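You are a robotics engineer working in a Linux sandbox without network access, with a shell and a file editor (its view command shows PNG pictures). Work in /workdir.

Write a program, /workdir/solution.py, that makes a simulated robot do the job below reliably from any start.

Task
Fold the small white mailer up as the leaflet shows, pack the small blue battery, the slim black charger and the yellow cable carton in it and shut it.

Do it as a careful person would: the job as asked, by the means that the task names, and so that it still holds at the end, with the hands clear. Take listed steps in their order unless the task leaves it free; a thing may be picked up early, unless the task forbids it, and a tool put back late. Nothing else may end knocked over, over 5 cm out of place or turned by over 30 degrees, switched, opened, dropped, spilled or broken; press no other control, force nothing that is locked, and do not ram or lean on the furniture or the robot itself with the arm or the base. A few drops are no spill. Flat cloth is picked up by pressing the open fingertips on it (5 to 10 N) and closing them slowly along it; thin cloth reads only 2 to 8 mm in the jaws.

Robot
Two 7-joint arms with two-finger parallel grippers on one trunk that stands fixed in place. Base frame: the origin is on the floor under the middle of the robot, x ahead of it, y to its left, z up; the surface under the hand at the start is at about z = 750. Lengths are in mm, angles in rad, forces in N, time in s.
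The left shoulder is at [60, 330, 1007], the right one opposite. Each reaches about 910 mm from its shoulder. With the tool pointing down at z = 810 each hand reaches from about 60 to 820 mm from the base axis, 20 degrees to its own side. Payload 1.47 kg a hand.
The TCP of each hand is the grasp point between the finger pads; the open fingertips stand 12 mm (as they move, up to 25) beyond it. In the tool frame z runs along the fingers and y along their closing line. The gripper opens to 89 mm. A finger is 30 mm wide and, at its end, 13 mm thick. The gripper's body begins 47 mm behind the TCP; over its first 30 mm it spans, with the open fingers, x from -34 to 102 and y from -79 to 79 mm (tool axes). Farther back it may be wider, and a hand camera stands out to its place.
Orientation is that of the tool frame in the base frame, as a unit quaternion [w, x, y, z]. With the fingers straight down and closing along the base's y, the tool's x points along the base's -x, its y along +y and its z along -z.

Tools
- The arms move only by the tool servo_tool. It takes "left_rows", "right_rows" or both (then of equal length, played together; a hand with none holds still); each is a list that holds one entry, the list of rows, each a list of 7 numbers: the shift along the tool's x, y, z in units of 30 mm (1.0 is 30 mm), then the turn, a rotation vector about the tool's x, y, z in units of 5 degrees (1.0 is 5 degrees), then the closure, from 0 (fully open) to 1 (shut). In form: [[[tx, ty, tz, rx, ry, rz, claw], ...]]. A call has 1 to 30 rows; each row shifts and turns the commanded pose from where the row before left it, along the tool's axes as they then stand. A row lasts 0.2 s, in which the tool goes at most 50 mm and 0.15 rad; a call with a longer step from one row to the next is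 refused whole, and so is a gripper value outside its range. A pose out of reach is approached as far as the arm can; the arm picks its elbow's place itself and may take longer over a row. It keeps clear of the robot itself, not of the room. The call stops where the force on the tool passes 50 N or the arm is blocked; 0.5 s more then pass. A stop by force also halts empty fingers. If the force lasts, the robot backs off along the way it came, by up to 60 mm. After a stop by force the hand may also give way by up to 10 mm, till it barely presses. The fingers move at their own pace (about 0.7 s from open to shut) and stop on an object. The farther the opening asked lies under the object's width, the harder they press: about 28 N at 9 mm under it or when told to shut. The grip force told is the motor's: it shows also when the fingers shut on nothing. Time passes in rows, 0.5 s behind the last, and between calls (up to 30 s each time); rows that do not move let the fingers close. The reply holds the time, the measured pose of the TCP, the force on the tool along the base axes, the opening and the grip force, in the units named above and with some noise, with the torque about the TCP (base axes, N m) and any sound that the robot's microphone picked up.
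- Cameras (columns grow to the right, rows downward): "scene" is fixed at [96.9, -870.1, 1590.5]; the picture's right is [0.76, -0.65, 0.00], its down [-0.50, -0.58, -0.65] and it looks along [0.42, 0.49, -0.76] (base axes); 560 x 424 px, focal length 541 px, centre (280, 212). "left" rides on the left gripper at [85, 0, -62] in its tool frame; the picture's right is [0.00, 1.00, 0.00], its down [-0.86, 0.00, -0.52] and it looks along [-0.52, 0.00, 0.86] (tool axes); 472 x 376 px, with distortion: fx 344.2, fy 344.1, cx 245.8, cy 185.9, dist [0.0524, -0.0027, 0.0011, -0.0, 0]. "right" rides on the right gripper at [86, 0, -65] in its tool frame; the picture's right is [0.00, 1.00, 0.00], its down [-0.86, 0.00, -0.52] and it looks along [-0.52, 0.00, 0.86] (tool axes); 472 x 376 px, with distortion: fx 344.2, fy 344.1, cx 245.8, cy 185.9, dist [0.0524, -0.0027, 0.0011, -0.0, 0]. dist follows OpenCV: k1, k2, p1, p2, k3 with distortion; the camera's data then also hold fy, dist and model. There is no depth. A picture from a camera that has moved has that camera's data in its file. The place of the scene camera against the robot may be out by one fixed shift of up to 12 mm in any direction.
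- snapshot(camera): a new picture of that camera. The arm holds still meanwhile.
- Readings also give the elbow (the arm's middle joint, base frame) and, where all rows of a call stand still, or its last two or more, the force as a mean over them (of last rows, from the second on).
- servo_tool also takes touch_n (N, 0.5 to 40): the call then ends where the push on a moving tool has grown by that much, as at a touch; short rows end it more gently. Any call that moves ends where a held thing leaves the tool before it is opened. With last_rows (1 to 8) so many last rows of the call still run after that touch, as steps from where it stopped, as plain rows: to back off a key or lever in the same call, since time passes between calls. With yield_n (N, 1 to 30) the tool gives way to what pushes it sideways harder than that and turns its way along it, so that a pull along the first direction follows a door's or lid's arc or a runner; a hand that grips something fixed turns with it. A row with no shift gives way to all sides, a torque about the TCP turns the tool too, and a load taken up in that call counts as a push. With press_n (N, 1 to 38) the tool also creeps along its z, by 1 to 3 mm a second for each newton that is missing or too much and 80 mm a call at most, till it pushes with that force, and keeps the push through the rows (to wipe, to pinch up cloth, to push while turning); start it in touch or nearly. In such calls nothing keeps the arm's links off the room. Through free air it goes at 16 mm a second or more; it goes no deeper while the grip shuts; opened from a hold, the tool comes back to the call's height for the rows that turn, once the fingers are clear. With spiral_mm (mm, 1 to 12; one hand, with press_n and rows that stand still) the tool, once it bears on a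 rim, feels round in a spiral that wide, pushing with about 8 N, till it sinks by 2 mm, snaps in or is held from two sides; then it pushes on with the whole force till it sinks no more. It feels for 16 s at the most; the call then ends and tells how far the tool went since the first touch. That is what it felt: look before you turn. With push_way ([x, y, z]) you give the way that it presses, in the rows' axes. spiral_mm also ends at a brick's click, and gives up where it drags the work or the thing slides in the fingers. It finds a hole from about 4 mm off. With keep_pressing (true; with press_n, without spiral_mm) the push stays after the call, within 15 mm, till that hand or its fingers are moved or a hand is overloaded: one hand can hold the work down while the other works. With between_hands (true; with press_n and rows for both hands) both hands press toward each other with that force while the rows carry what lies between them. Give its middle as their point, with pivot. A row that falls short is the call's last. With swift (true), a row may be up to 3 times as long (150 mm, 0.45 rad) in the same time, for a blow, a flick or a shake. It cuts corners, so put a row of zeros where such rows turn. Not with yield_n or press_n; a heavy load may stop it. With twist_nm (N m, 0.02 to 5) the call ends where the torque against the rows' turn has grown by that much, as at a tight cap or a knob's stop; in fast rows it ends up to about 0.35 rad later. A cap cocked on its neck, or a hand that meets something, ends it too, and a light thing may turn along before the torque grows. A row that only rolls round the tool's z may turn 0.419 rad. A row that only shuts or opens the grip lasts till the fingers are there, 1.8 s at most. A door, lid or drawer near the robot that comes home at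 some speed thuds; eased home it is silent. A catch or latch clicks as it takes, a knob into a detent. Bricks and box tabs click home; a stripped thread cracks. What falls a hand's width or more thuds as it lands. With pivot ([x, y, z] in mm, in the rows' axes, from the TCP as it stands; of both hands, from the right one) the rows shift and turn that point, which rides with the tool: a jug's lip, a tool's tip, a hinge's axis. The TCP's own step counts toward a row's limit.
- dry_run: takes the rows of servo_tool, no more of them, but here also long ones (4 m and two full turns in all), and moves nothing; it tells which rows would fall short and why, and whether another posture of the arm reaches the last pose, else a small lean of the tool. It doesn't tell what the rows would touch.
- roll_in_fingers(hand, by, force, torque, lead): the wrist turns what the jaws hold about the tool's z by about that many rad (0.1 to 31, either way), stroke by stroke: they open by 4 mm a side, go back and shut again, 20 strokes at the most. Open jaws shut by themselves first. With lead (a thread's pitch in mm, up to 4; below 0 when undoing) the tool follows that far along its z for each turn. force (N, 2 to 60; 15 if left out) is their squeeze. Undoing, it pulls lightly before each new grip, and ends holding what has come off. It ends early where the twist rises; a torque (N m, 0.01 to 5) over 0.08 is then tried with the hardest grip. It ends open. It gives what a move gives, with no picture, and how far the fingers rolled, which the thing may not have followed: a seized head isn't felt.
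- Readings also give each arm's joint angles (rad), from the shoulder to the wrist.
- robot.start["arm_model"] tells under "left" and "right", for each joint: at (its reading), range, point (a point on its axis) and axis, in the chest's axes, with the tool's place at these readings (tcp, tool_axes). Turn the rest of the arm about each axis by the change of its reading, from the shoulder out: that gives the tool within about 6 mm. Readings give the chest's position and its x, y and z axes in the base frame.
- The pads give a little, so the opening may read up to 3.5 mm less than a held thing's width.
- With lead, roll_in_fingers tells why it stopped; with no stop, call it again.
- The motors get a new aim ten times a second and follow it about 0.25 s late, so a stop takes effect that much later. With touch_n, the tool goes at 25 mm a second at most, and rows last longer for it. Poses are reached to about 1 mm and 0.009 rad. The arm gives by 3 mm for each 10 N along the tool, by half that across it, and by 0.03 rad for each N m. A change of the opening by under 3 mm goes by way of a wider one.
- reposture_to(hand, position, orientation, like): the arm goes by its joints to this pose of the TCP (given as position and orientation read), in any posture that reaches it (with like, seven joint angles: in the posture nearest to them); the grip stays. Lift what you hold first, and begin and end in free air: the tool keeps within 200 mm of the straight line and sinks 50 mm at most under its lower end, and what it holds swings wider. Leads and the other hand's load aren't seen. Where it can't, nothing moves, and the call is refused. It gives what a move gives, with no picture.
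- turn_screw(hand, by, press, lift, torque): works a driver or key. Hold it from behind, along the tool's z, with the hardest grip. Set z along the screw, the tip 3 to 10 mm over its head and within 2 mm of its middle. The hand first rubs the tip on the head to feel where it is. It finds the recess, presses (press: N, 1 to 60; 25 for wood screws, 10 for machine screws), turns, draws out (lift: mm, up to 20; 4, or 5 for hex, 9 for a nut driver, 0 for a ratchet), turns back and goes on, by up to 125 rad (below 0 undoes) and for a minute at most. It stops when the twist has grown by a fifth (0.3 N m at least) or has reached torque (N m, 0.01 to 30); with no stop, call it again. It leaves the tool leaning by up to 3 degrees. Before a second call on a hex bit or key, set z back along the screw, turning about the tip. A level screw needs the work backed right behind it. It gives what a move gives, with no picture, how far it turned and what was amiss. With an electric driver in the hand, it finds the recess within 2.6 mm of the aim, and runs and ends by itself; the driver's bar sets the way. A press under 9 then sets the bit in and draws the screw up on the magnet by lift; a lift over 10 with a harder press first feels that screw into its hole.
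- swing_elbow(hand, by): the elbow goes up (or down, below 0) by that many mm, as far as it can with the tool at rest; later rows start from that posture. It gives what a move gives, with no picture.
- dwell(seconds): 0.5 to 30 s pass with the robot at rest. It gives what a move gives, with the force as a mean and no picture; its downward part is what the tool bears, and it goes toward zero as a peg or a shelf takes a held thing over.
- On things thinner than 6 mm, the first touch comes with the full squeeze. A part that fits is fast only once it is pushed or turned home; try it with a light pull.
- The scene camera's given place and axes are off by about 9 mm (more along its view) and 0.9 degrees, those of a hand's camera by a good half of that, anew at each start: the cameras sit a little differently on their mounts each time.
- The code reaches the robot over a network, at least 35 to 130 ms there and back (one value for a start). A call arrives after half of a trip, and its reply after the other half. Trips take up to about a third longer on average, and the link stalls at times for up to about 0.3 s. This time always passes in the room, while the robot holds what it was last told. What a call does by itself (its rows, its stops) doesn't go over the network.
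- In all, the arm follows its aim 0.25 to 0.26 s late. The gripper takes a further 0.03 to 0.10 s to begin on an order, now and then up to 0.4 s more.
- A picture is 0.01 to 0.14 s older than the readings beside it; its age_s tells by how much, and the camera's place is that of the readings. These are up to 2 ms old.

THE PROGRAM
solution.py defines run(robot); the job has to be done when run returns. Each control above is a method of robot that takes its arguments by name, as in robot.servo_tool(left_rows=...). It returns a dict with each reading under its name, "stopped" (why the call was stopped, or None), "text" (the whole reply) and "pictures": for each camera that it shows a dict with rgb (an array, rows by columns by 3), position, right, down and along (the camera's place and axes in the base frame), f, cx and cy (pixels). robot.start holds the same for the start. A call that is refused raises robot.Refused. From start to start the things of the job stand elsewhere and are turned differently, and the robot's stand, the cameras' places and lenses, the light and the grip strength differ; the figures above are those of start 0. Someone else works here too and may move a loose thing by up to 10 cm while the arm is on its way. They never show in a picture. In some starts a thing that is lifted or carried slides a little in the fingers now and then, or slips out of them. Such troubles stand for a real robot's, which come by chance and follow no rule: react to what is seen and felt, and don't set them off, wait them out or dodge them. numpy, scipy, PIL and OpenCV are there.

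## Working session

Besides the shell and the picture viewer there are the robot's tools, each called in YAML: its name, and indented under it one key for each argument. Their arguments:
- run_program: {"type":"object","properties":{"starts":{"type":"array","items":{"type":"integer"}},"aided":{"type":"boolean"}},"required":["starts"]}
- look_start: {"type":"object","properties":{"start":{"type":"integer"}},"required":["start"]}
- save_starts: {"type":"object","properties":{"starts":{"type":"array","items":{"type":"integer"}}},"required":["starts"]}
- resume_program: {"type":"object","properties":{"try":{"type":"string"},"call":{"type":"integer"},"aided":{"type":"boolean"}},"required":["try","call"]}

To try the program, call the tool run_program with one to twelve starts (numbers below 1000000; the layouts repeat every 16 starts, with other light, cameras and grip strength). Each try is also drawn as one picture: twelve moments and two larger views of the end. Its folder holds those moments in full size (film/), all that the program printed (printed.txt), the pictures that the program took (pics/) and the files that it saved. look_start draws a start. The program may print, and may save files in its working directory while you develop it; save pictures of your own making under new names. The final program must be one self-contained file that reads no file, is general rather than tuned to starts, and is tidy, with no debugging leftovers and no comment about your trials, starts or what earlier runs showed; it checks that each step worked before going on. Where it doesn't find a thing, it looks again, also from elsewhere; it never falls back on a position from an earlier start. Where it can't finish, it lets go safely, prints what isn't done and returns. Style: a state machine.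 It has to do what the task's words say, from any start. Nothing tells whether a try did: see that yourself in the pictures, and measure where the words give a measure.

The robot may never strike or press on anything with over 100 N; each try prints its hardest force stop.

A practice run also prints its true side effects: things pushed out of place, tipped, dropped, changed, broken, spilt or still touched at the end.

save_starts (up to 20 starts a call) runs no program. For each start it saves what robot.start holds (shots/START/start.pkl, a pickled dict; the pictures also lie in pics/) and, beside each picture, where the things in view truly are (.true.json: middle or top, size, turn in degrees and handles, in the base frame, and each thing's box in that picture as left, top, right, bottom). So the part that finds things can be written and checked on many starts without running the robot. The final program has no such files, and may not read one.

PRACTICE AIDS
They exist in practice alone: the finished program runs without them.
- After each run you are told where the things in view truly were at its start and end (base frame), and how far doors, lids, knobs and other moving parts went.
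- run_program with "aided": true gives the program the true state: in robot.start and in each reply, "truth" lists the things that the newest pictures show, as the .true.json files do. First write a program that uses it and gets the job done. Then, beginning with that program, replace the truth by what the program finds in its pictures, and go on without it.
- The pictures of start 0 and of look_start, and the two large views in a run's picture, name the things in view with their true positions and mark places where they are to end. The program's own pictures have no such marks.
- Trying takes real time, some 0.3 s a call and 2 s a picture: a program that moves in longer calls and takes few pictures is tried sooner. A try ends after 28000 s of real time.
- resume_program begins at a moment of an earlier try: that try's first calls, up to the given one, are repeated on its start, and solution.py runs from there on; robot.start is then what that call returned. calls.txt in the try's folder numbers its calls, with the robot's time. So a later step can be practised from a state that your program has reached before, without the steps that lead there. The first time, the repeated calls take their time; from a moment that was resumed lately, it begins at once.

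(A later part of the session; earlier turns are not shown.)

```bash
cd /workdir && cat dev/a_base.py
```

```text
"""Folds the small white mailer, packs the battery, the charger and the cable carton, and shuts it.

Lengths are in mm, angles in degrees, forces in N.  Most moves are written in the mailer's frame:
its origin lies on the table under the middle of the floor, x runs towards the right wall and
y towards the lid.  Azimuths count from x.  Moves are written for the right hand and mirrored
for the left.  Card springs back, so each crease is folded further than it is to stay.
"""
import itertools
import math
import re
from collections import namedtuple

import cv2
import numpy as np
from scipy.spatial.transform import Rotation
import time #D
_log = open('log.txt', 'w') #D
STOP = None #D
def log(*a): print(*a, file=_log, flush=True) #D

X, Y, Z = np.eye(3)
LEFT, RIGHT = HANDS = ('left', 'right')
SIDE = {LEFT: -1, RIGHT: 1}
OTHER = {LEFT: RIGHT, RIGHT: LEFT}
SHOULDER = {LEFT: np.array([60., 330., 1007.]), RIGHT: np.array([60., -330., 1007.])}
TABLE = 750.
FULL_OPENING = 88.9
TIP = (15., 8.3)                      # half sizes of the shut fingertips
CAMERA, GAZE = np.array([85., 0., -63.]), np.array([-0.52, 0., 0.86])   # in the tool's axes
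WRIST = 247.                          # its distance behind the TCP
REACH = 680.                          # of the wrist, with the elbow still well bent
BRISK = dict(step=48., turn=0.14)      # the most that a row shifts and turns (rad)
ELBOW_OUT = 400.                      # the room's wall may be near


class Trouble(Exception):
    """A step did not work.  `back_to` names an earlier step that has to be done again."""

    def __init__(self, message, back_to=None):
        super().__init__(message)
        self.back_to = back_to


# ---------------------------------------------------------------- geometry

def vec(*values):
    return np.array(values, float)


def norm(v):
    return float(np.linalg.norm(v))


def sind(angle):
    return math.sin(math.radians(angle))


def cosd(angle):
    return math.cos(math.radians(angle))


def wrap(angle):
    return (angle + 180) % 360 - 180


def heading(v):
    return math.degrees(math.atan2(v[1], v[0]))


def flat(azimuth):
    return vec(cosd(azimuth), sind(azimuth), 0)


def expm(rotvec):
    return cv2.Rodrigues(np.asarray(rotvec, float))[0]


def logm(R):
    return Rotation.from_matrix(R).as_rotvec()


def rot(axis, angle):
    return expm(axis / norm(axis) * math.radians(angle))


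def ramp(x, low, high):
    """0 at `low`, 1 at `high`, level beyond."""
    return np.clip((x - low) / (high - low), 0, 1)


class Frame(namedtuple('Frame', 'x y yaw')):
    """A place on the table."""

    @property
    def origin(self):
        return vec(self.x, self.y, TABLE)

    @property
    def axes(self):
        return rot(Z, self.yaw)

    def world(self, points):
        return points @ self.axes.T + self.origin

    def local(self, points):
        return (points - self.origin) @ self.axes


BASE = Frame(0., 0., 0.)


# ---------------------------------------------------------------- hand poses

Way = namedtuple('Way', 'p R claw rows')   # a pose to pass, the closure and the least number of rows


def claw_for(width):
    return 1 - width / FULL_OPENING


def tip_length(claw):
    """How far the fingertips stand beyond the TCP."""
    return float(np.interp(claw, np.linspace(0, 1, 9), [12.1, 16.4, 19.6, 22.0, 23.8, 24.9, 25.4, 25.2, 24.4]))


def grip(camera, lean_to=0., lean=0.):
    """Fingers down with the camera towards one azimuth, then the hand leant towards another."""
    x = flat(camera)
    return rot(flat(lean_to + 90), lean) @ np.column_stack([x, np.cross(-Z, x), -Z])


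def lean_and_camera(R):
    """The reverse of `grip`: the lean as a rotation vector, and the camera's azimuth."""
    axis = np.cross(-Z, R[:, 2])
    lean = axis / norm(axis) * math.atan2(norm(axis), -R[2, 2]) if norm(axis) > 1e-9 else np.zeros(3)
    return lean, heading(expm(-lean) @ R[:, 0])


def tip_at(point, R, width=0., rows=1):
    claw = claw_for(width)
    return Way(vec(*point) - R[:, 2] * tip_length(claw), R, claw, rows)


def corner(point, R, towards, rows=1):
    """Shut fingers with that edge of their tip which lies `towards` a direction at `point`."""
    return tip_at(vec(*point) - R[:, 0] * math.copysign(TIP[0], R[:, 0] @ towards), R, rows=rows)


def viewing(point, R, distance, width=0.):
    """The hand's camera looks at `point` from this distance."""
    return Way(vec(*point) - R @ (CAMERA + distance * GAZE), R, claw_for(width), 1)


def moved(way, *shift):
    return way._replace(p=way.p + vec(*shift))


def drawn_back(way, distance):
    return way._replace(p=way.p - distance * way.R[:, 2])


def turned(way, point, R):
    return way._replace(p=point + R @ (way.p - point), R=R @ way.R)


def slow(way, rows):
    return way._replace(rows=rows)


def mirrored(way, side):
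    if side > 0:
        return way
    mirror = np.diag([-1., 1, 1])
    return way._replace(p=mirror @ way.p, R=mirror @ way.R @ np.diag([1., -1, 1]))


# ---------------------------------------------------------------- motion

class Arm:
    """Foresees an arm's joint angles: it follows the tool with the least joint motion."""

    def __init__(self, model, chest):
        self.model = {key: np.array(value, float) for key, value in model.items()}
        self.chest = vec(*chest)
        self.shoulder = self.chest + self.model['point'][0]

    def forward(self, q):
        """The tool's position and axes, the joints' points, and the Jacobian."""
        model, R, shift, axes, points = self.model, np.eye(3), self.chest, [], []
        for axis, point, turn in zip(model['axis'], model['point'], q - model['at']):
            axes.append(R @ axis)
            points.append(R @ point + shift)
            step = expm(axis * turn)
            shift, R = shift + R @ (point - step @ point), R @ step
        p, axes, points = R @ model['tcp'] + shift, np.array(axes), np.array(points)
        return p, R @ model['tool_axes'].T, points, np.r_[np.cross(axes, p - points).T / 300, axes.T]

    def follow(self, q, p, R, joints=np.ones(7)):
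        """The joint angles for a pose near by, if only some joints may move."""
        for _ in range(2):
            at, axes, _, J = self.forward(q)
            J = J * joints
            step = J.T @ np.linalg.solve(J @ J.T + 1e-4 * np.eye(6), np.r_[(p - at) / 300, logm(R @ axes.T)])
            q = q + step / max(1., abs(step).max() / 0.5)
        return q

    def posture(self, p, R):
        """The joint angles that suit a pose: the elbow up, and turned inwards where it would stand out."""
        q, level = vec(self.model['at'][0], 0, 0, 1.9, 0, 1.2, 0), vec(1, 1, 0, 1, 1, 1, 1)
        q[0] += math.radians(wrap(heading(p - self.shoulder) - heading(self.forward(q)[0] - self.shoulder))) \
            * self.model['axis'][0, 2]
        at, axes = self.forward(q)[:2]
        (lean, camera), goal_lean = lean_and_camera(axes), lean_and_camera(R)[0]
        for t in (0.25, 0.5, 0.75, 1.):
            q = self.follow(q, at + t * (p - at), expm(lean + t * (goal_lean - lean)) @ grip(camera), level)
        q[6] += logm(self.forward(q)[1].T @ R)[2] * np.sign(self.model['axis'][6] @ self.model['tool_axes'][2])
        q = self.follow(q, p, R, level)
        q[6] = (q[6] + 3.25) % math.tau - 3.25
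        while q[1] < 0 and q[2] < 0.7 and q[6] > -2.9 and abs(self.elbow(q)[1]) > ELBOW_OUT - 35:
            q = self.follow(q + vec(-0.15, 0, 0.15, 0, 0, 0, 0), p, R, level)
        return q

    def ease(self, p, R):
        """How far, roughly in mm, a pose keeps from the arm's limits; and the arm's elbow, wrist and tool there."""
        q = self.posture(p, R)
        at, _, points, _ = self.forward(q)
        wrist = p - WRIST * R[:, 2]
        return min(640 - norm(points[5] - points[0]) - 5 * norm(at - p),
                   300 * (2.93 - q[3]), 200 * (q[5] - 0.15), 150 * (2.95 - abs(q[6])),
                   *(norm((wrist - shoulder)[:2]) - 190 for shoulder in SHOULDER.values())), \
            np.array([points[3], points[5], wrist, p])

    def elbow(self, q):
        return self.forward(q)[2][3]

    def stations(self, start, goal, tolerance):
        """Postures up to `goal`, so close together that the tool keeps to its straight line between them."""
        (p0, R0), (p1, R1) = self.forward(start)[:2], self.forward(goal)[:2]
        middle = (start + goal) / 2
        p, R = self.forward(middle)[:2]
        along = R0[:, 2] + R1[:, 2]
        tilt, off = np.cross(R[:, 2], along / norm(along)), (p0 + p1) / 2 - p
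        if norm(off) + 100 * norm(tilt) < tolerance or abs(goal - start).max() < 0.4:
            return [goal]
        middle = self.follow(middle, p + off, expm(tilt) @ R, vec(1, 1, 0, 1, 1, 1, 1))
        return self.stations(start, middle, tolerance * 1.1) + self.stations(middle, goal, tolerance * 1.1)


class Hands:
    """Moves both hands through poses given in `frame`, and tells their readings in it."""

    def __init__(self, robot):
        self.robot = robot
        self.reading = robot.start
        self.frame = BASE
        self.heard = ''
        self.arm = {h: Arm(robot.start['arm_model'][h], robot.start['chest position']) for h in HANDS}
        self.claw = {h: float(np.clip(claw_for(self.width(h)), 0, 1)) for h in HANDS}
        self.command = {h: self.measured(h) for h in HANDS}
        self.calls = 0; self.card = {}; self.mock = type(robot).__name__ == 'Fake'; globals()['BOT'] = self; self.truth = {} #D
        self.note(robot.start) #D
        for h in HANDS: #D
            if robot.start[h + '_gripper_force'] > 10: self.claw[h] = 1. #D
            if norm(self.force(h)) > 4: self.command[h] = (self.command[h][0] - self.give(h) @ self.force(h), self.command[h][1]) #D

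    def note(self, r): #D
        for t in r.get('truth', []): self.truth[t['name']] = t #D
    def say(self, tag, hs=HANDS, **card): #D
        self.card.update(card) #D
        if self.mock and self.robot.rec: self.robot.rec[-1]['tag'] = tag #D
        L = self.reading; f = lambda a: '(' + ' '.join('%.0f' % x for x in a) + ')' #D
        o = ' '.join(f"{''.join(w[0] for w in t['name'][19:].split())}={t['now']:.0f}" for t in sorted(L.get('truth', []), key=lambda t: t['name']) if 'now' in t and 'mailer' in t['name'] and abs(t['now']) > 2) #D
        for t in L.get('truth', []): #D
            if t['name'] == 'small white mailer': o += f" M{f(self.frame.local(vec(*t['centre'])))} y{wrap(t['yaw'] - self.frame.yaw):.0f} t{t['tilt']}" #D
        log(f'[{self.calls}] {tag} t={L["clock"]:.0f}', *[f'{h[0]}{f(self.tip(h))}F{f(self.force(h))}' + (f'w{self.width(h):.1f}' if self.width(h) > 0.5 else '') for h in hs], o) #D
    def seen(self, place, angles, share, before): #D
        t = self.truth.get('small white mailer'); d = lambda a, b: '(%.1f %.1f %.1f)' % (*a.local(b.origin)[:2], wrap(b.yaw - a.yaw)) #D
        log(f'   [{self.calls}] look share {share:.2f} moved', d(before, place), 'at', np.round(place).tolist(), {k: round(angles[k]) for k in Eyes.SHAKY if k in angles}, 'err ' + d(Frame(*t['centre'][:2], t['yaw']), place) if t else '') #D
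    def saw(self, thing, score, place): #D
        t = self.truth.get(thing.name) #D
        log(f'   [{self.calls}] saw {thing.name} {score:.2f}', np.round(place).tolist(), 'err %.0f %.0f %.0f' % (place.x - t['centre'][0], place.y - t['centre'][1], wrap(2 * (place.yaw - t['yaw'])) / 2) if t else '') #D
    def measured(self, hand):
        return vec(*self.reading[hand + '_position']), \
            Rotation.from_quat(np.roll(self.reading[hand + '_orientation'], -1)).as_matrix()

    def joints(self, hand):
        return vec(*self.reading[hand + '_joint angles'])

    def width(self, hand):
        return self.reading[hand + '_width']

    def tip(self, hand):
        p, R = self.measured(hand)
        return self.frame.local(p + R[:, 2] * tip_length(claw_for(self.width(hand))))

    def force(self, hand):
        return vec(*self.reading.get(hand + '_mean force', self.reading[hand + '_ft_force'])) @ self.frame.axes

    def give(self, hand):
        """The arm's compliance in mm/N, which depends on how far it reaches out."""
        out = (self.command[hand][0] - SHOULDER[hand])[:2]
        k = 450 / norm(out)
        stiffness = [[1.72, 0, -0.95 * k ** 0.6], [0, 1.17 * k ** 0.9, 0], [-0.95 * k ** 0.6, 0, 2.11 * k]]
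        axes = rot(Z, heading(out) - self.frame.yaw)
        return axes @ np.linalg.inv(stiffness) @ axes.T

    def aim(self, hand, shift=(0, 0, 0), rows=1):
        """The pose that the hand was last told, shifted."""
        p, R = self.command[hand]
        return Way(self.frame.local(p) + vec(*shift), self.frame.axes.T @ R, self.claw[hand], rows)

    def risen(self, hand, height):
        return self.aim(hand, max(0., height - self.tip(hand)[2]) * Z)

    def unloaded(self, hand, shift=(0, 0, 0), rows=1):
        """The pose in which the hand stands where it does, but bears no load."""
        return self.aim(hand, self.give(hand) @ self.force(hand) + vec(*shift), rows)

    def bearing(self, hand, force):
        """The pose in which the hand would bear `force`."""
        shift = 0.9 * self.give(hand) @ (self.force(hand) - force)
        shift *= not self.mock #D
        return self.aim(hand, shift, max(2, math.ceil(norm(shift) / 3.5)))

    def interpolate(self, start, ways, step, turn):
        """One pose a row, in the base frame."""
        p, (lean, camera), poses = start[0], lean_and_camera(start[1]), []
        for way in ways:
            goal = self.frame.world(way.p)
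            goal_lean, goal_camera = lean_and_camera(self.frame.axes @ way.R)

            def between(t):
                return expm(lean + t * (goal_lean - lean)) @ grip(camera + t * wrap(goal_camera - camera))
            angle = 8 * max(norm(logm(between(t).T @ between(t + 1 / 8))) for t in (0, 3 / 8, 7 / 8))
            rows = max(way.rows, math.ceil(norm(goal - p) / step - 1e-6), math.ceil(angle / turn))
            poses += [(p + t * (goal - p), between(t), way.claw) for t in np.arange(1, rows + 1) / rows]
            p, lean, camera = goal, goal_lean, goal_camera
        return poses

    def play(self, poses, **options):
        """One call of the servo."""
        rows = {}
        for hand, path in poses.items():
            (p, R), steps = self.command[hand], []
            for next_p, next_R, claw in path:
                step = (*(next_p - p) @ R / 30, *np.degrees(logm(R.T @ next_R)) / 5, claw)
                steps.append([round(float(value), 5) for value in step])
                p, R = next_p, next_R
            rows[hand + '_rows'] = [steps]
        self.reading = self.robot.servo_tool(**rows, **options)
        self.heard += ' '.join(re.findall(r'heard:.*', self.reading['text']))
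        self.calls += 1; self.note(self.reading) #D
        odd = [l for l in self.reading['text'].split('\n') if l.split(':')[0].replace('left_','').replace('right_','') not in ('clock','position','orientation','ft_force','torque','width','gripper_force','joint angles','elbow','chest position','chest axes','mean force','still pressing with') and 'stops so far' not in l and 'allow a turn' not in l and 'as much as was asked' not in l and l] #D
        if odd and 'touch_n' not in options: log('   ODD', self.calls, [o.replace('approached as far as the arm can', '')[:150] for o in odd], [np.round(self.joints(h), 1).tolist() for h in HANDS] if 'reach' in str(odd) else '') #D
        if self.reading['left_elbow'][1] > 425 and LEFT in poses: log('   ELBOW', np.round(self.reading['left_elbow'])) #D
        stopped = self.reading['stopped'] or ('out of reach' in self.reading['text'] and 'out of reach')
        for hand in HANDS if stopped else poses:
            p, R = self.measured(hand)
            if hand in poses:
                aim, turn, self.claw[hand] = poses[hand][-1]
            if stopped:
                self.command[hand] = p, R
                continue
            if norm(self.reading[hand + '_ft_force']) < 2.5:   # in free air the reading shows how the aim has drifted
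                aim = aim + min(0.7, 0.1 + norm(aim - self.command[hand][0]) / 150) * (p - aim)
                turn = expm(0.5 * logm(R @ turn.T)) @ turn
            self.command[hand] = aim, turn
        return stopped

    def go(self, ways, step=40., turn=0.13, **options):
        """Plays the hands' ways together.  Returns whether a touch that was asked for ended them."""
        todo = {hand: self.interpolate(self.command[hand], path, step, turn) for hand, path in ways.items() if path}
        remaining = max(map(len, todo.values()), default=0)
        todo = {hand: poses + poses[-1:] * (remaining - len(poses)) for hand, poses in todo.items()}
        while remaining:
            count, before = min(remaining, 30), dict(self.command)
            stopped = self.play({hand: poses[:count] for hand, poses in todo.items()}, **options)
            if stopped and 'held thing' in stopped:
                # Card that glides along a finger is reported as lost; the steps' own checks tell a real loss.
                row = re.search(r'row (\d+)', self.reading['text'])
                count = min(count, max(1, int(row.group(1)) - 1)) if row else count
                for hand in set(HANDS) - set(todo):
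                    todo[hand] = [(*before[hand], self.claw[hand])] * remaining
                self.heard += ' lost'
            elif stopped:
                if 'touch_n' in options and 'reach' not in stopped:
                    return True
                raise Trouble(f'the arm stopped ({stopped})')
            todo = {hand: poses[count:] for hand, poses in todo.items()}
            remaining -= count
        return False

    def move(self, hand, *ways, **options):
        return self.go({hand: list(ways)}, **options)

    def in_reach(self, hand, way):
        """The way, shifted level until the wrist is neither too far from its shoulder nor too near either."""
        for name, shoulder in SHOULDER.items():
            x, y, z = self.frame.world(way.p - WRIST * way.R[:, 2]) - shoulder
            distance = math.hypot(x, y)
            allowed = np.clip(distance, 205, math.sqrt(REACH ** 2 - z ** 2) if name == hand else math.inf)
            way = way._replace(p=way.p + (allowed / distance - 1) * vec(x, y, 0) @ self.frame.axes)
        return way

    def wanders(self, hand, ways):
        """Whether the servo would leave the arm in an awkward posture, or swing its elbow out on the way."""
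        arm, q = self.arm[hand], self.joints(hand)
        limit = max(ELBOW_OUT, abs(arm.elbow(q)[1]) + 1)
        for p, R, _ in self.interpolate(self.command[hand], ways, *BRISK.values()):
            q = arm.follow(q, p, R)
            if abs(arm.elbow(q)[1]) > limit:
                return True
        return abs(q - arm.posture(p, R)).max() > 0.5

    def by_joints(self, hand, way):
        """Goes to a pose and into the posture that suits it."""
        arm, goal = self.arm[hand], (self.frame.world(way.p), self.frame.axes @ way.R)
        if abs(way.claw - self.claw[hand]) > 0.01:
            self.move(hand, self.aim(hand)._replace(claw=way.claw))
        height = max(0., min(self.tip(hand)[2], way.p[2]))
        stations = arm.stations(self.joints(hand), arm.posture(*goal), 8 + height / 6)
        for q in stations:
            p, R = goal if q is stations[-1] else arm.forward(q)[:2]
            self.reading = self.robot.reposture_to(
                hand=hand, position=p.tolist(), orientation=np.roll(Rotation.from_matrix(R).as_quat(), 1).tolist(),
                like=np.clip(q, *arm.model['range'].T).tolist())
            self.command[hand] = self.measured(hand)
            self.calls += 1; self.note(self.reading); abs(q - self.joints(hand)).max() > 0.2 and log('   POSTURE', np.degrees(q).round(), np.degrees(self.joints(hand)).round()) #D
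            if self.reading['stopped']:
                raise Trouble(f"the arm stopped ({self.reading['stopped']})")

    def travel(self, ways):
        """Brisk moves through free air, one hand after the other."""
        for hand, path in ways.items():
            plain = []
            for way in (self.in_reach(hand, way) for way in path):
                if not self.wanders(hand, plain + [way]):
                    plain.append(way)
                    continue
                self.move(hand, *plain, **BRISK)
                plain = []
                try:
                    self.by_joints(hand, way)
                except self.robot.Refused as why:
                    log('   REFUSED', why) #D
                    plain = [way]
            self.move(hand, *plain, **BRISK)

    def press(self, hand, force):
        """Builds up a downward push in two steps."""
        for share in (0.75, 1.):
            self.move(hand, self.bearing(hand, share * force * Z))
```

```bash
cd /workdir && cat dev/b_eyes.py
```

```text
# ---------------------------------------------------------------- the mailer and the things

CARD = 2.8
CREASE = 51.6      # of the front and the back wall, from the middle of the floor
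WALL = 62.7
LID = 99.6
RIM = 66.          # height of the folded side walls
SIDE_WALL = 84.8   # their middle

Panel = namedtuple('Panel', 'parent hinge axis outline')


def mailer_panels():
    """The panels as they lie in the flat blank, parents first."""
    def symmetric(half):
        return half + [(-x, y) for x, y in reversed(half)]

    panels = {
        'floor': Panel(None, (0, 0), X, symmetric([(88.2, -CREASE), (88.2, CREASE)])),
        'front': Panel('floor', (0, -CREASE), -X,
                       symmetric([(84.7, -CREASE), (84.7, -114.4), (10.5, -114.4), (7.4, -107), (0.5, -104)])),
        'back': Panel('floor', (0, CREASE), X, symmetric([(84.7, CREASE), (84.7, 114.4)])),
        'lid': Panel('back', (0, 114.4), X, symmetric([(77.3, 114.4), (77.3, 214)])),
        'flap': Panel('lid', (0, 214), X, symmetric([(72, 214), (72, 250), (69, 260), (62, 266.5), (52, 269)]))}
    ear = [(84.7, 54.3), (130, 54.3), (132.5, 57), (132.5, 95.5), (107.5, 110.3), (84.7, 111.3)]
    wing = [(77.3, 116.5), (88, 118), (100, 124), (112, 134), (122, 146), (130.5, 159), (130.5, 186.5), (77.3, 205)]
    for hand, side in SIDE.items():
        for name, parent, outline in (
                ('outer', 'floor', [(88.2, -52), (151.3, -52), (151.3, 52), (88.2, 52)]),
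                ('top', hand + ' outer', [(151.3, -48.5), (158.1, -48.5), (158.1, 48.5), (151.3, 48.5)]),
                ('inner', hand + ' top', [(158.1, -48.2), (217.7, -45.3), (217.7, 45.3), (158.1, 48.2)]),
                ('front ear', 'front', [(x, -y) for x, y in ear]),
                ('back ear', 'back', ear),
                ('wing', 'lid', wing)):
            panels[f'{hand} {name}'] = Panel(parent, (side * outline[0][0], 0), -side * Y,
                                             [(side * x, y) for x, y in outline])
    return panels


PANELS = mailer_panels()


def folded(angles):
    """Each panel's outline and normal with the creases at these angles."""
    placed, faces = {None: (np.eye(3), np.zeros(3))}, {}
    for name, panel in PANELS.items():
        R, shift = placed[panel.parent]
        turn, hinge = rot(panel.axis, angles.get(name, 0.)), vec(*panel.hinge, CARD / 2)
        R, shift = placed[name] = R @ turn, R @ (hinge - turn @ hinge) + shift
        faces[name] = np.array([vec(*point, CARD / 2) for point in panel.outline]) @ R.T + shift, R[:, 2]
    return faces


Thing = namedtuple('Thing', 'name colour width length height label')   # label: the width of the print on its top
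BATTERY = Thing('small blue battery', 'blue', 55., 71., 19., 42.)
CHARGER = Thing('slim black charger', 'black', 36., 56., 16., 10.)
CARTON = Thing('yellow cable carton', 'yellow', 40., 75., 16., 12.)


# ---------------------------------------------------------------- sight

class View:
    """A hand camera's picture.  `mount` corrects the camera's given place: a shift and a turn in its own axes."""

    def __init__(self, hand, picture, mount):
        self.hand, self.picture, self.mount = hand, picture, mount
        self.axes = np.array([picture['right'], picture['down'], picture['along']], float).T
        self.rgb = cv2.GaussianBlur(np.asarray(picture['rgb'], np.float32), (0, 0), 0.7) + 2
        red, green, blue = cv2.split(self.rgb)
        self.pale = blue / green                       # about 1 for card, 0.5 for the table
        wood = (self.pale < 0.62) & (green > 30)
        self.level = float(np.median(green[wood])) if wood.sum() > 2000 else 0.6 * float(np.median(green))
        lit = ramp(green / self.level, 0.45, 0.65)
        self.card = ramp(self.pale, 0.66, 0.78) * ramp(self.pale, 1.35, 1.2) * lit
        self.table = ramp(self.pale, 0.72, 0.6) * ramp(green / self.level, 0.3, 0.45) * ramp(red / green, 0.95, 1.05)

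    @property
    def eye(self):
        return vec(*self.picture['position']) + self.axes @ self.mount[:3]

    def project(self, points):
        picture = self.picture
        seen = (points - self.eye) @ (self.axes @ expm(self.mount[3:] / 400))
        depth = np.maximum(seen[..., 2], 1.)
        x, y = np.clip(seen[..., 0] / depth, -3, 3), np.clip(seen[..., 1] / depth, -3, 3)
        k1, k2, p1, p2, k3 = picture.get('dist', (0, 0, 0, 0, 0))
        r2 = x * x + y * y
        near = np.minimum(r2, 1.)
        gain = 1 + near * (k1 + near * (k2 + near * k3))
        x, y = x * gain + 2 * p1 * x * y + p2 * (r2 + 2 * x * x), y * gain + p1 * (r2 + 2 * y * y) + 2 * p2 * x * y
        return np.stack([picture['cx'] + picture['f'] * x, picture['cy'] + picture.get('fy', picture['f']) * y], -1)

    @staticmethod
    def sample(image, pixels):
        """The image at a two-dimensional array of pixels; 0 outside of it."""
        return cv2.remap(np.asarray(image, np.float32), pixels.astype(np.float32), None, cv2.INTER_LINEAR)

    def plan(self, image, middle, cells, cell, height=0.):
        """The image laid on the table: a square map whose rows run along the base's x."""
        steps = np.arange(-cells, cells + 1) * cell
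        x, y = np.meshgrid(middle[0] + steps, middle[1] + steps, indexing='ij')
        return self.sample(image, self.project(np.stack([x, y, np.full_like(x, TABLE + height)], -1)))

    def pixels(self, place, length):
        """How many pixels a length on the table takes up, as an odd number."""
        return 1 + 2 * round(length / 2 * self.picture['f'] / norm(vec(*place[:2], TABLE) - self.eye))

    def on_table(self, points):
        """The places on the table that the points hide."""
        eye = self.eye
        return eye + (points - eye) * (eye[2] - TABLE) / np.maximum(eye[2] - points[..., 2:], 20)

    def mask(self, outlines):
        mask = np.zeros(self.pale.shape, np.uint8)
        for outline in outlines:
            cv2.fillPoly(mask, [np.round(8 * self.project(outline)).astype(np.int32)], 1, shift=3)
        return mask

    def colour(self, name, ground):
        """How much each pixel looks like one of the things as it lies on this ground."""
        red, green, blue = cv2.split(self.rgb)
        if name == 'blue':
            return ramp(blue / red, 1.25, 1.5) * ramp(blue / self.level, 0.3, 0.5)
        known = (ground > 0.5).astype(np.float32)
        contrast = green * (cv2.blur(known, (91, 91)) + 0.02) / (cv2.blur(green * known, (91, 91)) + 0.02 * self.level)
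        if name == 'black':
            return ramp(self.pale, 0.62, 0.75) * ramp(self.pale, 1.5, 1.3) * ramp(contrast, *(
                (0.7, 0.5) if ground is self.card else (1.0, 0.8)))
        return ramp(self.pale, 0.66, 0.56) * (1 if ground is self.card else ramp(contrast, 1.1, 1.3))


def search(views, images, outlines, middle, span, yaws, cell, ring):
    """Lays a thing's silhouette on the table at all places and yaws, and returns the best score and place.

    `images(view)` gives the evidence for lying inside the silhouette and in a ring around it.
    """
    reach = max(np.abs(outline[:, :2]).max() for outline in outlines)
    half, cells = int((1.5 * reach + 40 + ring) / cell), int(span / cell)
    maps = [[view.plan(image, middle, half + cells, cell) for image in images(view)] for view in views]
    disc = cv2.getStructuringElement(cv2.MORPH_ELLIPSE, (2 * round(ring / cell) + 1,) * 2)
    best = (-math.inf, None)
    for yaw in yaws:
        frame, scores = Frame(*middle[:2], yaw), 0.
        for view, (within, around) in zip(views, maps):
            inside = np.zeros((2 * half + 1,) * 2, np.uint8)
            for outline in outlines:
                points = (view.on_table(frame.world(outline)) - frame.origin)[:, 1::-1] / cell + half
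                cv2.fillPoly(inside, [np.round(8 * points).astype(np.int32)], 1, shift=3)
            for image, shape in ((within, inside), (around, cv2.dilate(inside, disc) - inside)):
                weights = shape.astype(np.float32) / max(1, int(shape.sum()))
                scores = scores + cv2.matchTemplate(image, weights, cv2.TM_CCORR) / (2 * len(views))
        index = np.unravel_index(scores.argmax(), scores.shape)
        if scores[index] > best[0]:
            best = float(scores[index]), Frame(*(vec(*middle[:2]) + (vec(*index) - cells) * cell), yaw)
    return best


class Eyes:
    """Finds the mailer and the things with the hand cameras, which it first calibrates on the flat blank."""

    SHAKY = {'front': 6., 'back': 10., 'lid': 8.}   # creases whose angle is fitted too, and how far it may be off

    def __init__(self, robot):
        self.robot = robot
        self.mount = {hand: np.zeros(6) for hand in HANDS}

    def view(self, hand, reply=None):
        reply = reply or self.robot.snapshot(camera=hand)
        BOT.note(reply); BOT.calls += 'clock' not in reply #D
        return View(hand, reply['pictures'][hand], self.mount[hand])

    @staticmethod
    def rim(view, frame, faces, spacing=6.):
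        """Points along the edges of the faces that the camera sees, and which way their edges run."""
        eye, points, along = frame.local(view.eye), [], []
        for name, (outline, normal) in faces.items():
            outline = outline + normal * math.copysign(CARD / 2, normal @ (eye - outline[0]))
            for start, end in zip(outline, np.roll(outline, -1, 0)):
                count = max(1, int(norm(end - start) / spacing + 1e-6))
                points.append(start + (np.arange(count)[:, None] + 0.5) / count * (end - start))
                along.append(np.tile((end - start) / norm(end - start), (count, 1)))
        return frame.world(np.vstack(points)), np.vstack(along) @ frame.axes.T

    def edges(self, view, frame, faces, reach):
        """Looks across the expected silhouette for the step from card to table.

        Returns which points of the rim found it, their outward normals and the step's pixels, and
        how many points could have found it.
        """
        points, along = self.rim(view, frame, faces)
        pixels = view.project(points)
        tangent = view.project(points + along) - pixels
        tangent /= np.linalg.norm(tangent, axis=1, keepdims=True) + 1e-9
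        normal = tangent[:, ::-1] * (1, -1)
        mask = view.mask(frame.world(outline + way * CARD / 2 * up) for outline, up in faces.values() for way in (-1, 1))
        across = vec(-5, -3.5, 3.5, 5)[:, None]
        covered = view.sample(mask, pixels[:, None] + normal[:, None] * across).reshape(-1, 2, 2).mean(2)
        normal *= np.where(covered[:, :1] > covered[:, 1:], 1, -1)
        size = vec(*mask.shape[::-1])
        chosen = np.flatnonzero((covered.max(1) > 0.9) & (covered.min(1) < 0.1) & (abs(pixels - size / 2) < size / 2 - 6).all(1))
        if not len(chosen):
            return chosen, normal[:0], pixels[:0], 0
        pixels, normal, tangent = pixels[chosen], normal[chosen], tangent[chosen]
        offsets = np.arange(-reach - 4, reach + 4.1, 0.5)
        line = pixels[:, None] + normal[:, None] * offsets[:, None]
        blue, card, table = (sum(view.sample(image, line + k * tangent[:, None]) for k in (-1, 0, 1)) / 3
                             for image in (view.rgb[..., 2], view.card, view.table))
        step = (blue[:, 6:-10] - blue[:, 10:-6]) / (blue[:, 2:-14] + 1)
        step = step * (card[:, 2:-14] > 0.5) * (np.maximum(table[:, 14:-2], table[:, 16:]) > 0.5)
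        peak = np.clip(step.argmax(1), 1, step.shape[1] - 2)
        before, at, after = (step[np.arange(len(peak)), peak + k] for k in (-1, 0, 1))
        found = (at > 0.15) & (at >= before) & (at >= after)
        offset = offsets[peak + 8] + 0.25 * (after - before) / np.maximum(2 * at - before - after, 1e-6)
        visible = (card + table)[:, [len(offsets) // 2 - 7, len(offsets) // 2 + 7]].min(1) > 0.5
        return chosen[found], normal[found], (pixels + normal * offset[:, None])[found], int((visible | found).sum())

    def fit(self, views, frame, angles, calibrate=False, reaches=(12, 7, 4, 3)):
        """Moves the model's silhouette onto the one seen.  Returns the place, the angles and the matching share."""
        shaky = [name for name in self.SHAKY if angles.get('front' if name == 'front' else 'back')]
        hands = sorted({view.hand for view in views}) if calibrate else []
        values = np.r_[frame, 0., [angles.get(name, 0.) for name in shaky], np.ravel([self.mount[h] for h in hands])]
        prior = np.r_[values[:4 + len(shaky)], np.zeros(6 * len(hands))]
        spread = np.r_[15, 15, 6, 0.4, [self.SHAKY[name] for name in shaky], [3, 3, 9, 2.5, 2.5, 2.5] * len(hands)]

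        def model(values):
            for hand, mount in zip(hands, values[4 + len(shaky):].reshape(-1, 6)):
                self.mount[hand][:] = mount
            bent = {**angles, **dict(zip(shaky, values[4:]))}
            return Frame(*values[:3]), folded(bent), bent

        def misses(values, seen):
            place, faces, _ = model(values)
            return np.concatenate([((view.project(self.rim(view, place, faces)[0][chosen]) - pixels) * normal).sum(1)
                                   for view, (chosen, normal, pixels, _) in zip(views, seen)]) + values[3]

        for reach in reaches:
            seen = [self.edges(view, *model(values)[:2], reach) for view in views]
            miss = misses(values, seen)
            if len(miss) < 15:
                return frame, angles, 0.
            slope = np.array([(misses(values + 0.1 * change, seen) - miss) / 0.1 for change in np.eye(len(values))]).T
            update = np.zeros(len(values))
            for scale in (reach, reach / 2, reach / 4, reach / 4):
                weight = 0.5 / (1 + ((miss + slope @ update) / scale) ** 2)
                update = np.linalg.solve(slope.T @ (slope * weight[:, None]) + np.diag(spread ** -2.),
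                                         (prior - values) / spread ** 2 - slope.T @ (weight * miss))
            values = values + update
        miss = misses(values, seen)
        self.last = dict(seen=seen, miss=miss, grow=values[3]) #D
        place, _, bent = model(values)
        return place, bent, (abs(miss) < 1.8).sum() / max(50, sum(count for *_, count in seen))

    def find_mailer(self, views, angles, near=None):
        """Like `fit`, after a search around `near` or all over the table."""
        def images(view):
            return view.card - 2 * view.table, view.table - 0.2 * view.card

        outlines = [outline for outline, _ in folded(angles).values()]
        yaws = near.yaw + np.arange(-48, 49, 4) if near else np.arange(0, 360, 6)
        place = search(views, images, outlines, near or (500, 30), 150 if near else 340, yaws, 8., 24)[1]
        place = search(views, images, outlines, place, 30, place.yaw + np.arange(-6, 7, 2), 3., 15)[1]
        return self.fit(views, place, angles)

    @staticmethod
    def stands_out(view, frame, angles, name):
        """The share of card in the place that a panel would take up if it were not folded."""
        folded_away = view.mask(frame.world(outline) for outline, _ in folded(angles).values())
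        place = view.mask([frame.world(folded({**angles, name: 0.})[name][0])]) > cv2.dilate(folded_away, np.ones((9, 9)))
        log('   stands out', name, place.sum(), view.card[place].sum().round(), view.table[place].sum().round()) #D
        return view.card[place].sum() / (view.card[place].sum() + view.table[place].sum() + 60)

    @staticmethod
    def table_edge(views, y):
        """The x of the table's front edge: a step from floor to table that all views place alike."""
        total = 0.
        for view in views:
            table, top, known = (view.plan(image, (330, y), 100, 2.) for image in
                                 (view.table, np.maximum(view.table, view.card), np.ones_like(view.table)))
            total = total + (table[4:] * (1 - top[:-4]) * (known[:-4] > 0.99)).mean(1)
        total = np.convolve(total, np.ones(3), 'same')
        return 134. + 2 * total.argmax() if total.max() > 0.4 else None

    @staticmethod
    def find_thing(views, thing, near, span, packed=False):
        """The score and the place of a thing; its width lies along the place's yaw."""
        def images(view):
            ground = view.card if packed else view.table
            colour = view.colour(thing.colour, ground)
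            whole = cv2.morphologyEx(colour, cv2.MORPH_CLOSE, np.ones((view.pixels(near, thing.label),) * 2))
            return 1.5 * whole - 0.5 - 0.5 * ground * (1 - whole), 1 - 2 * (colour if packed else 1 - ground * (1 - colour))

        top = np.array([(x * thing.width / 2, y * thing.length / 2, thing.height)
                        for x, y in ((-1, -1), (1, -1), (1, 1), (-1, 1))])
        low = top - thing.height * Z * (0.3 if thing is CARTON else 1)   # the carton's sides are as dark as the table
        outlines = [top] + [np.array([top[i - 1], top[i], low[i], low[i - 1]]) for i in range(4)]
        place = search(views, images, outlines, near, span, range(0, 180, 12), 3., 9)[1]
        return search(views, images, outlines, place, 12, place.yaw + np.arange(-9, 9.1, 1.5), 1., 7)
```

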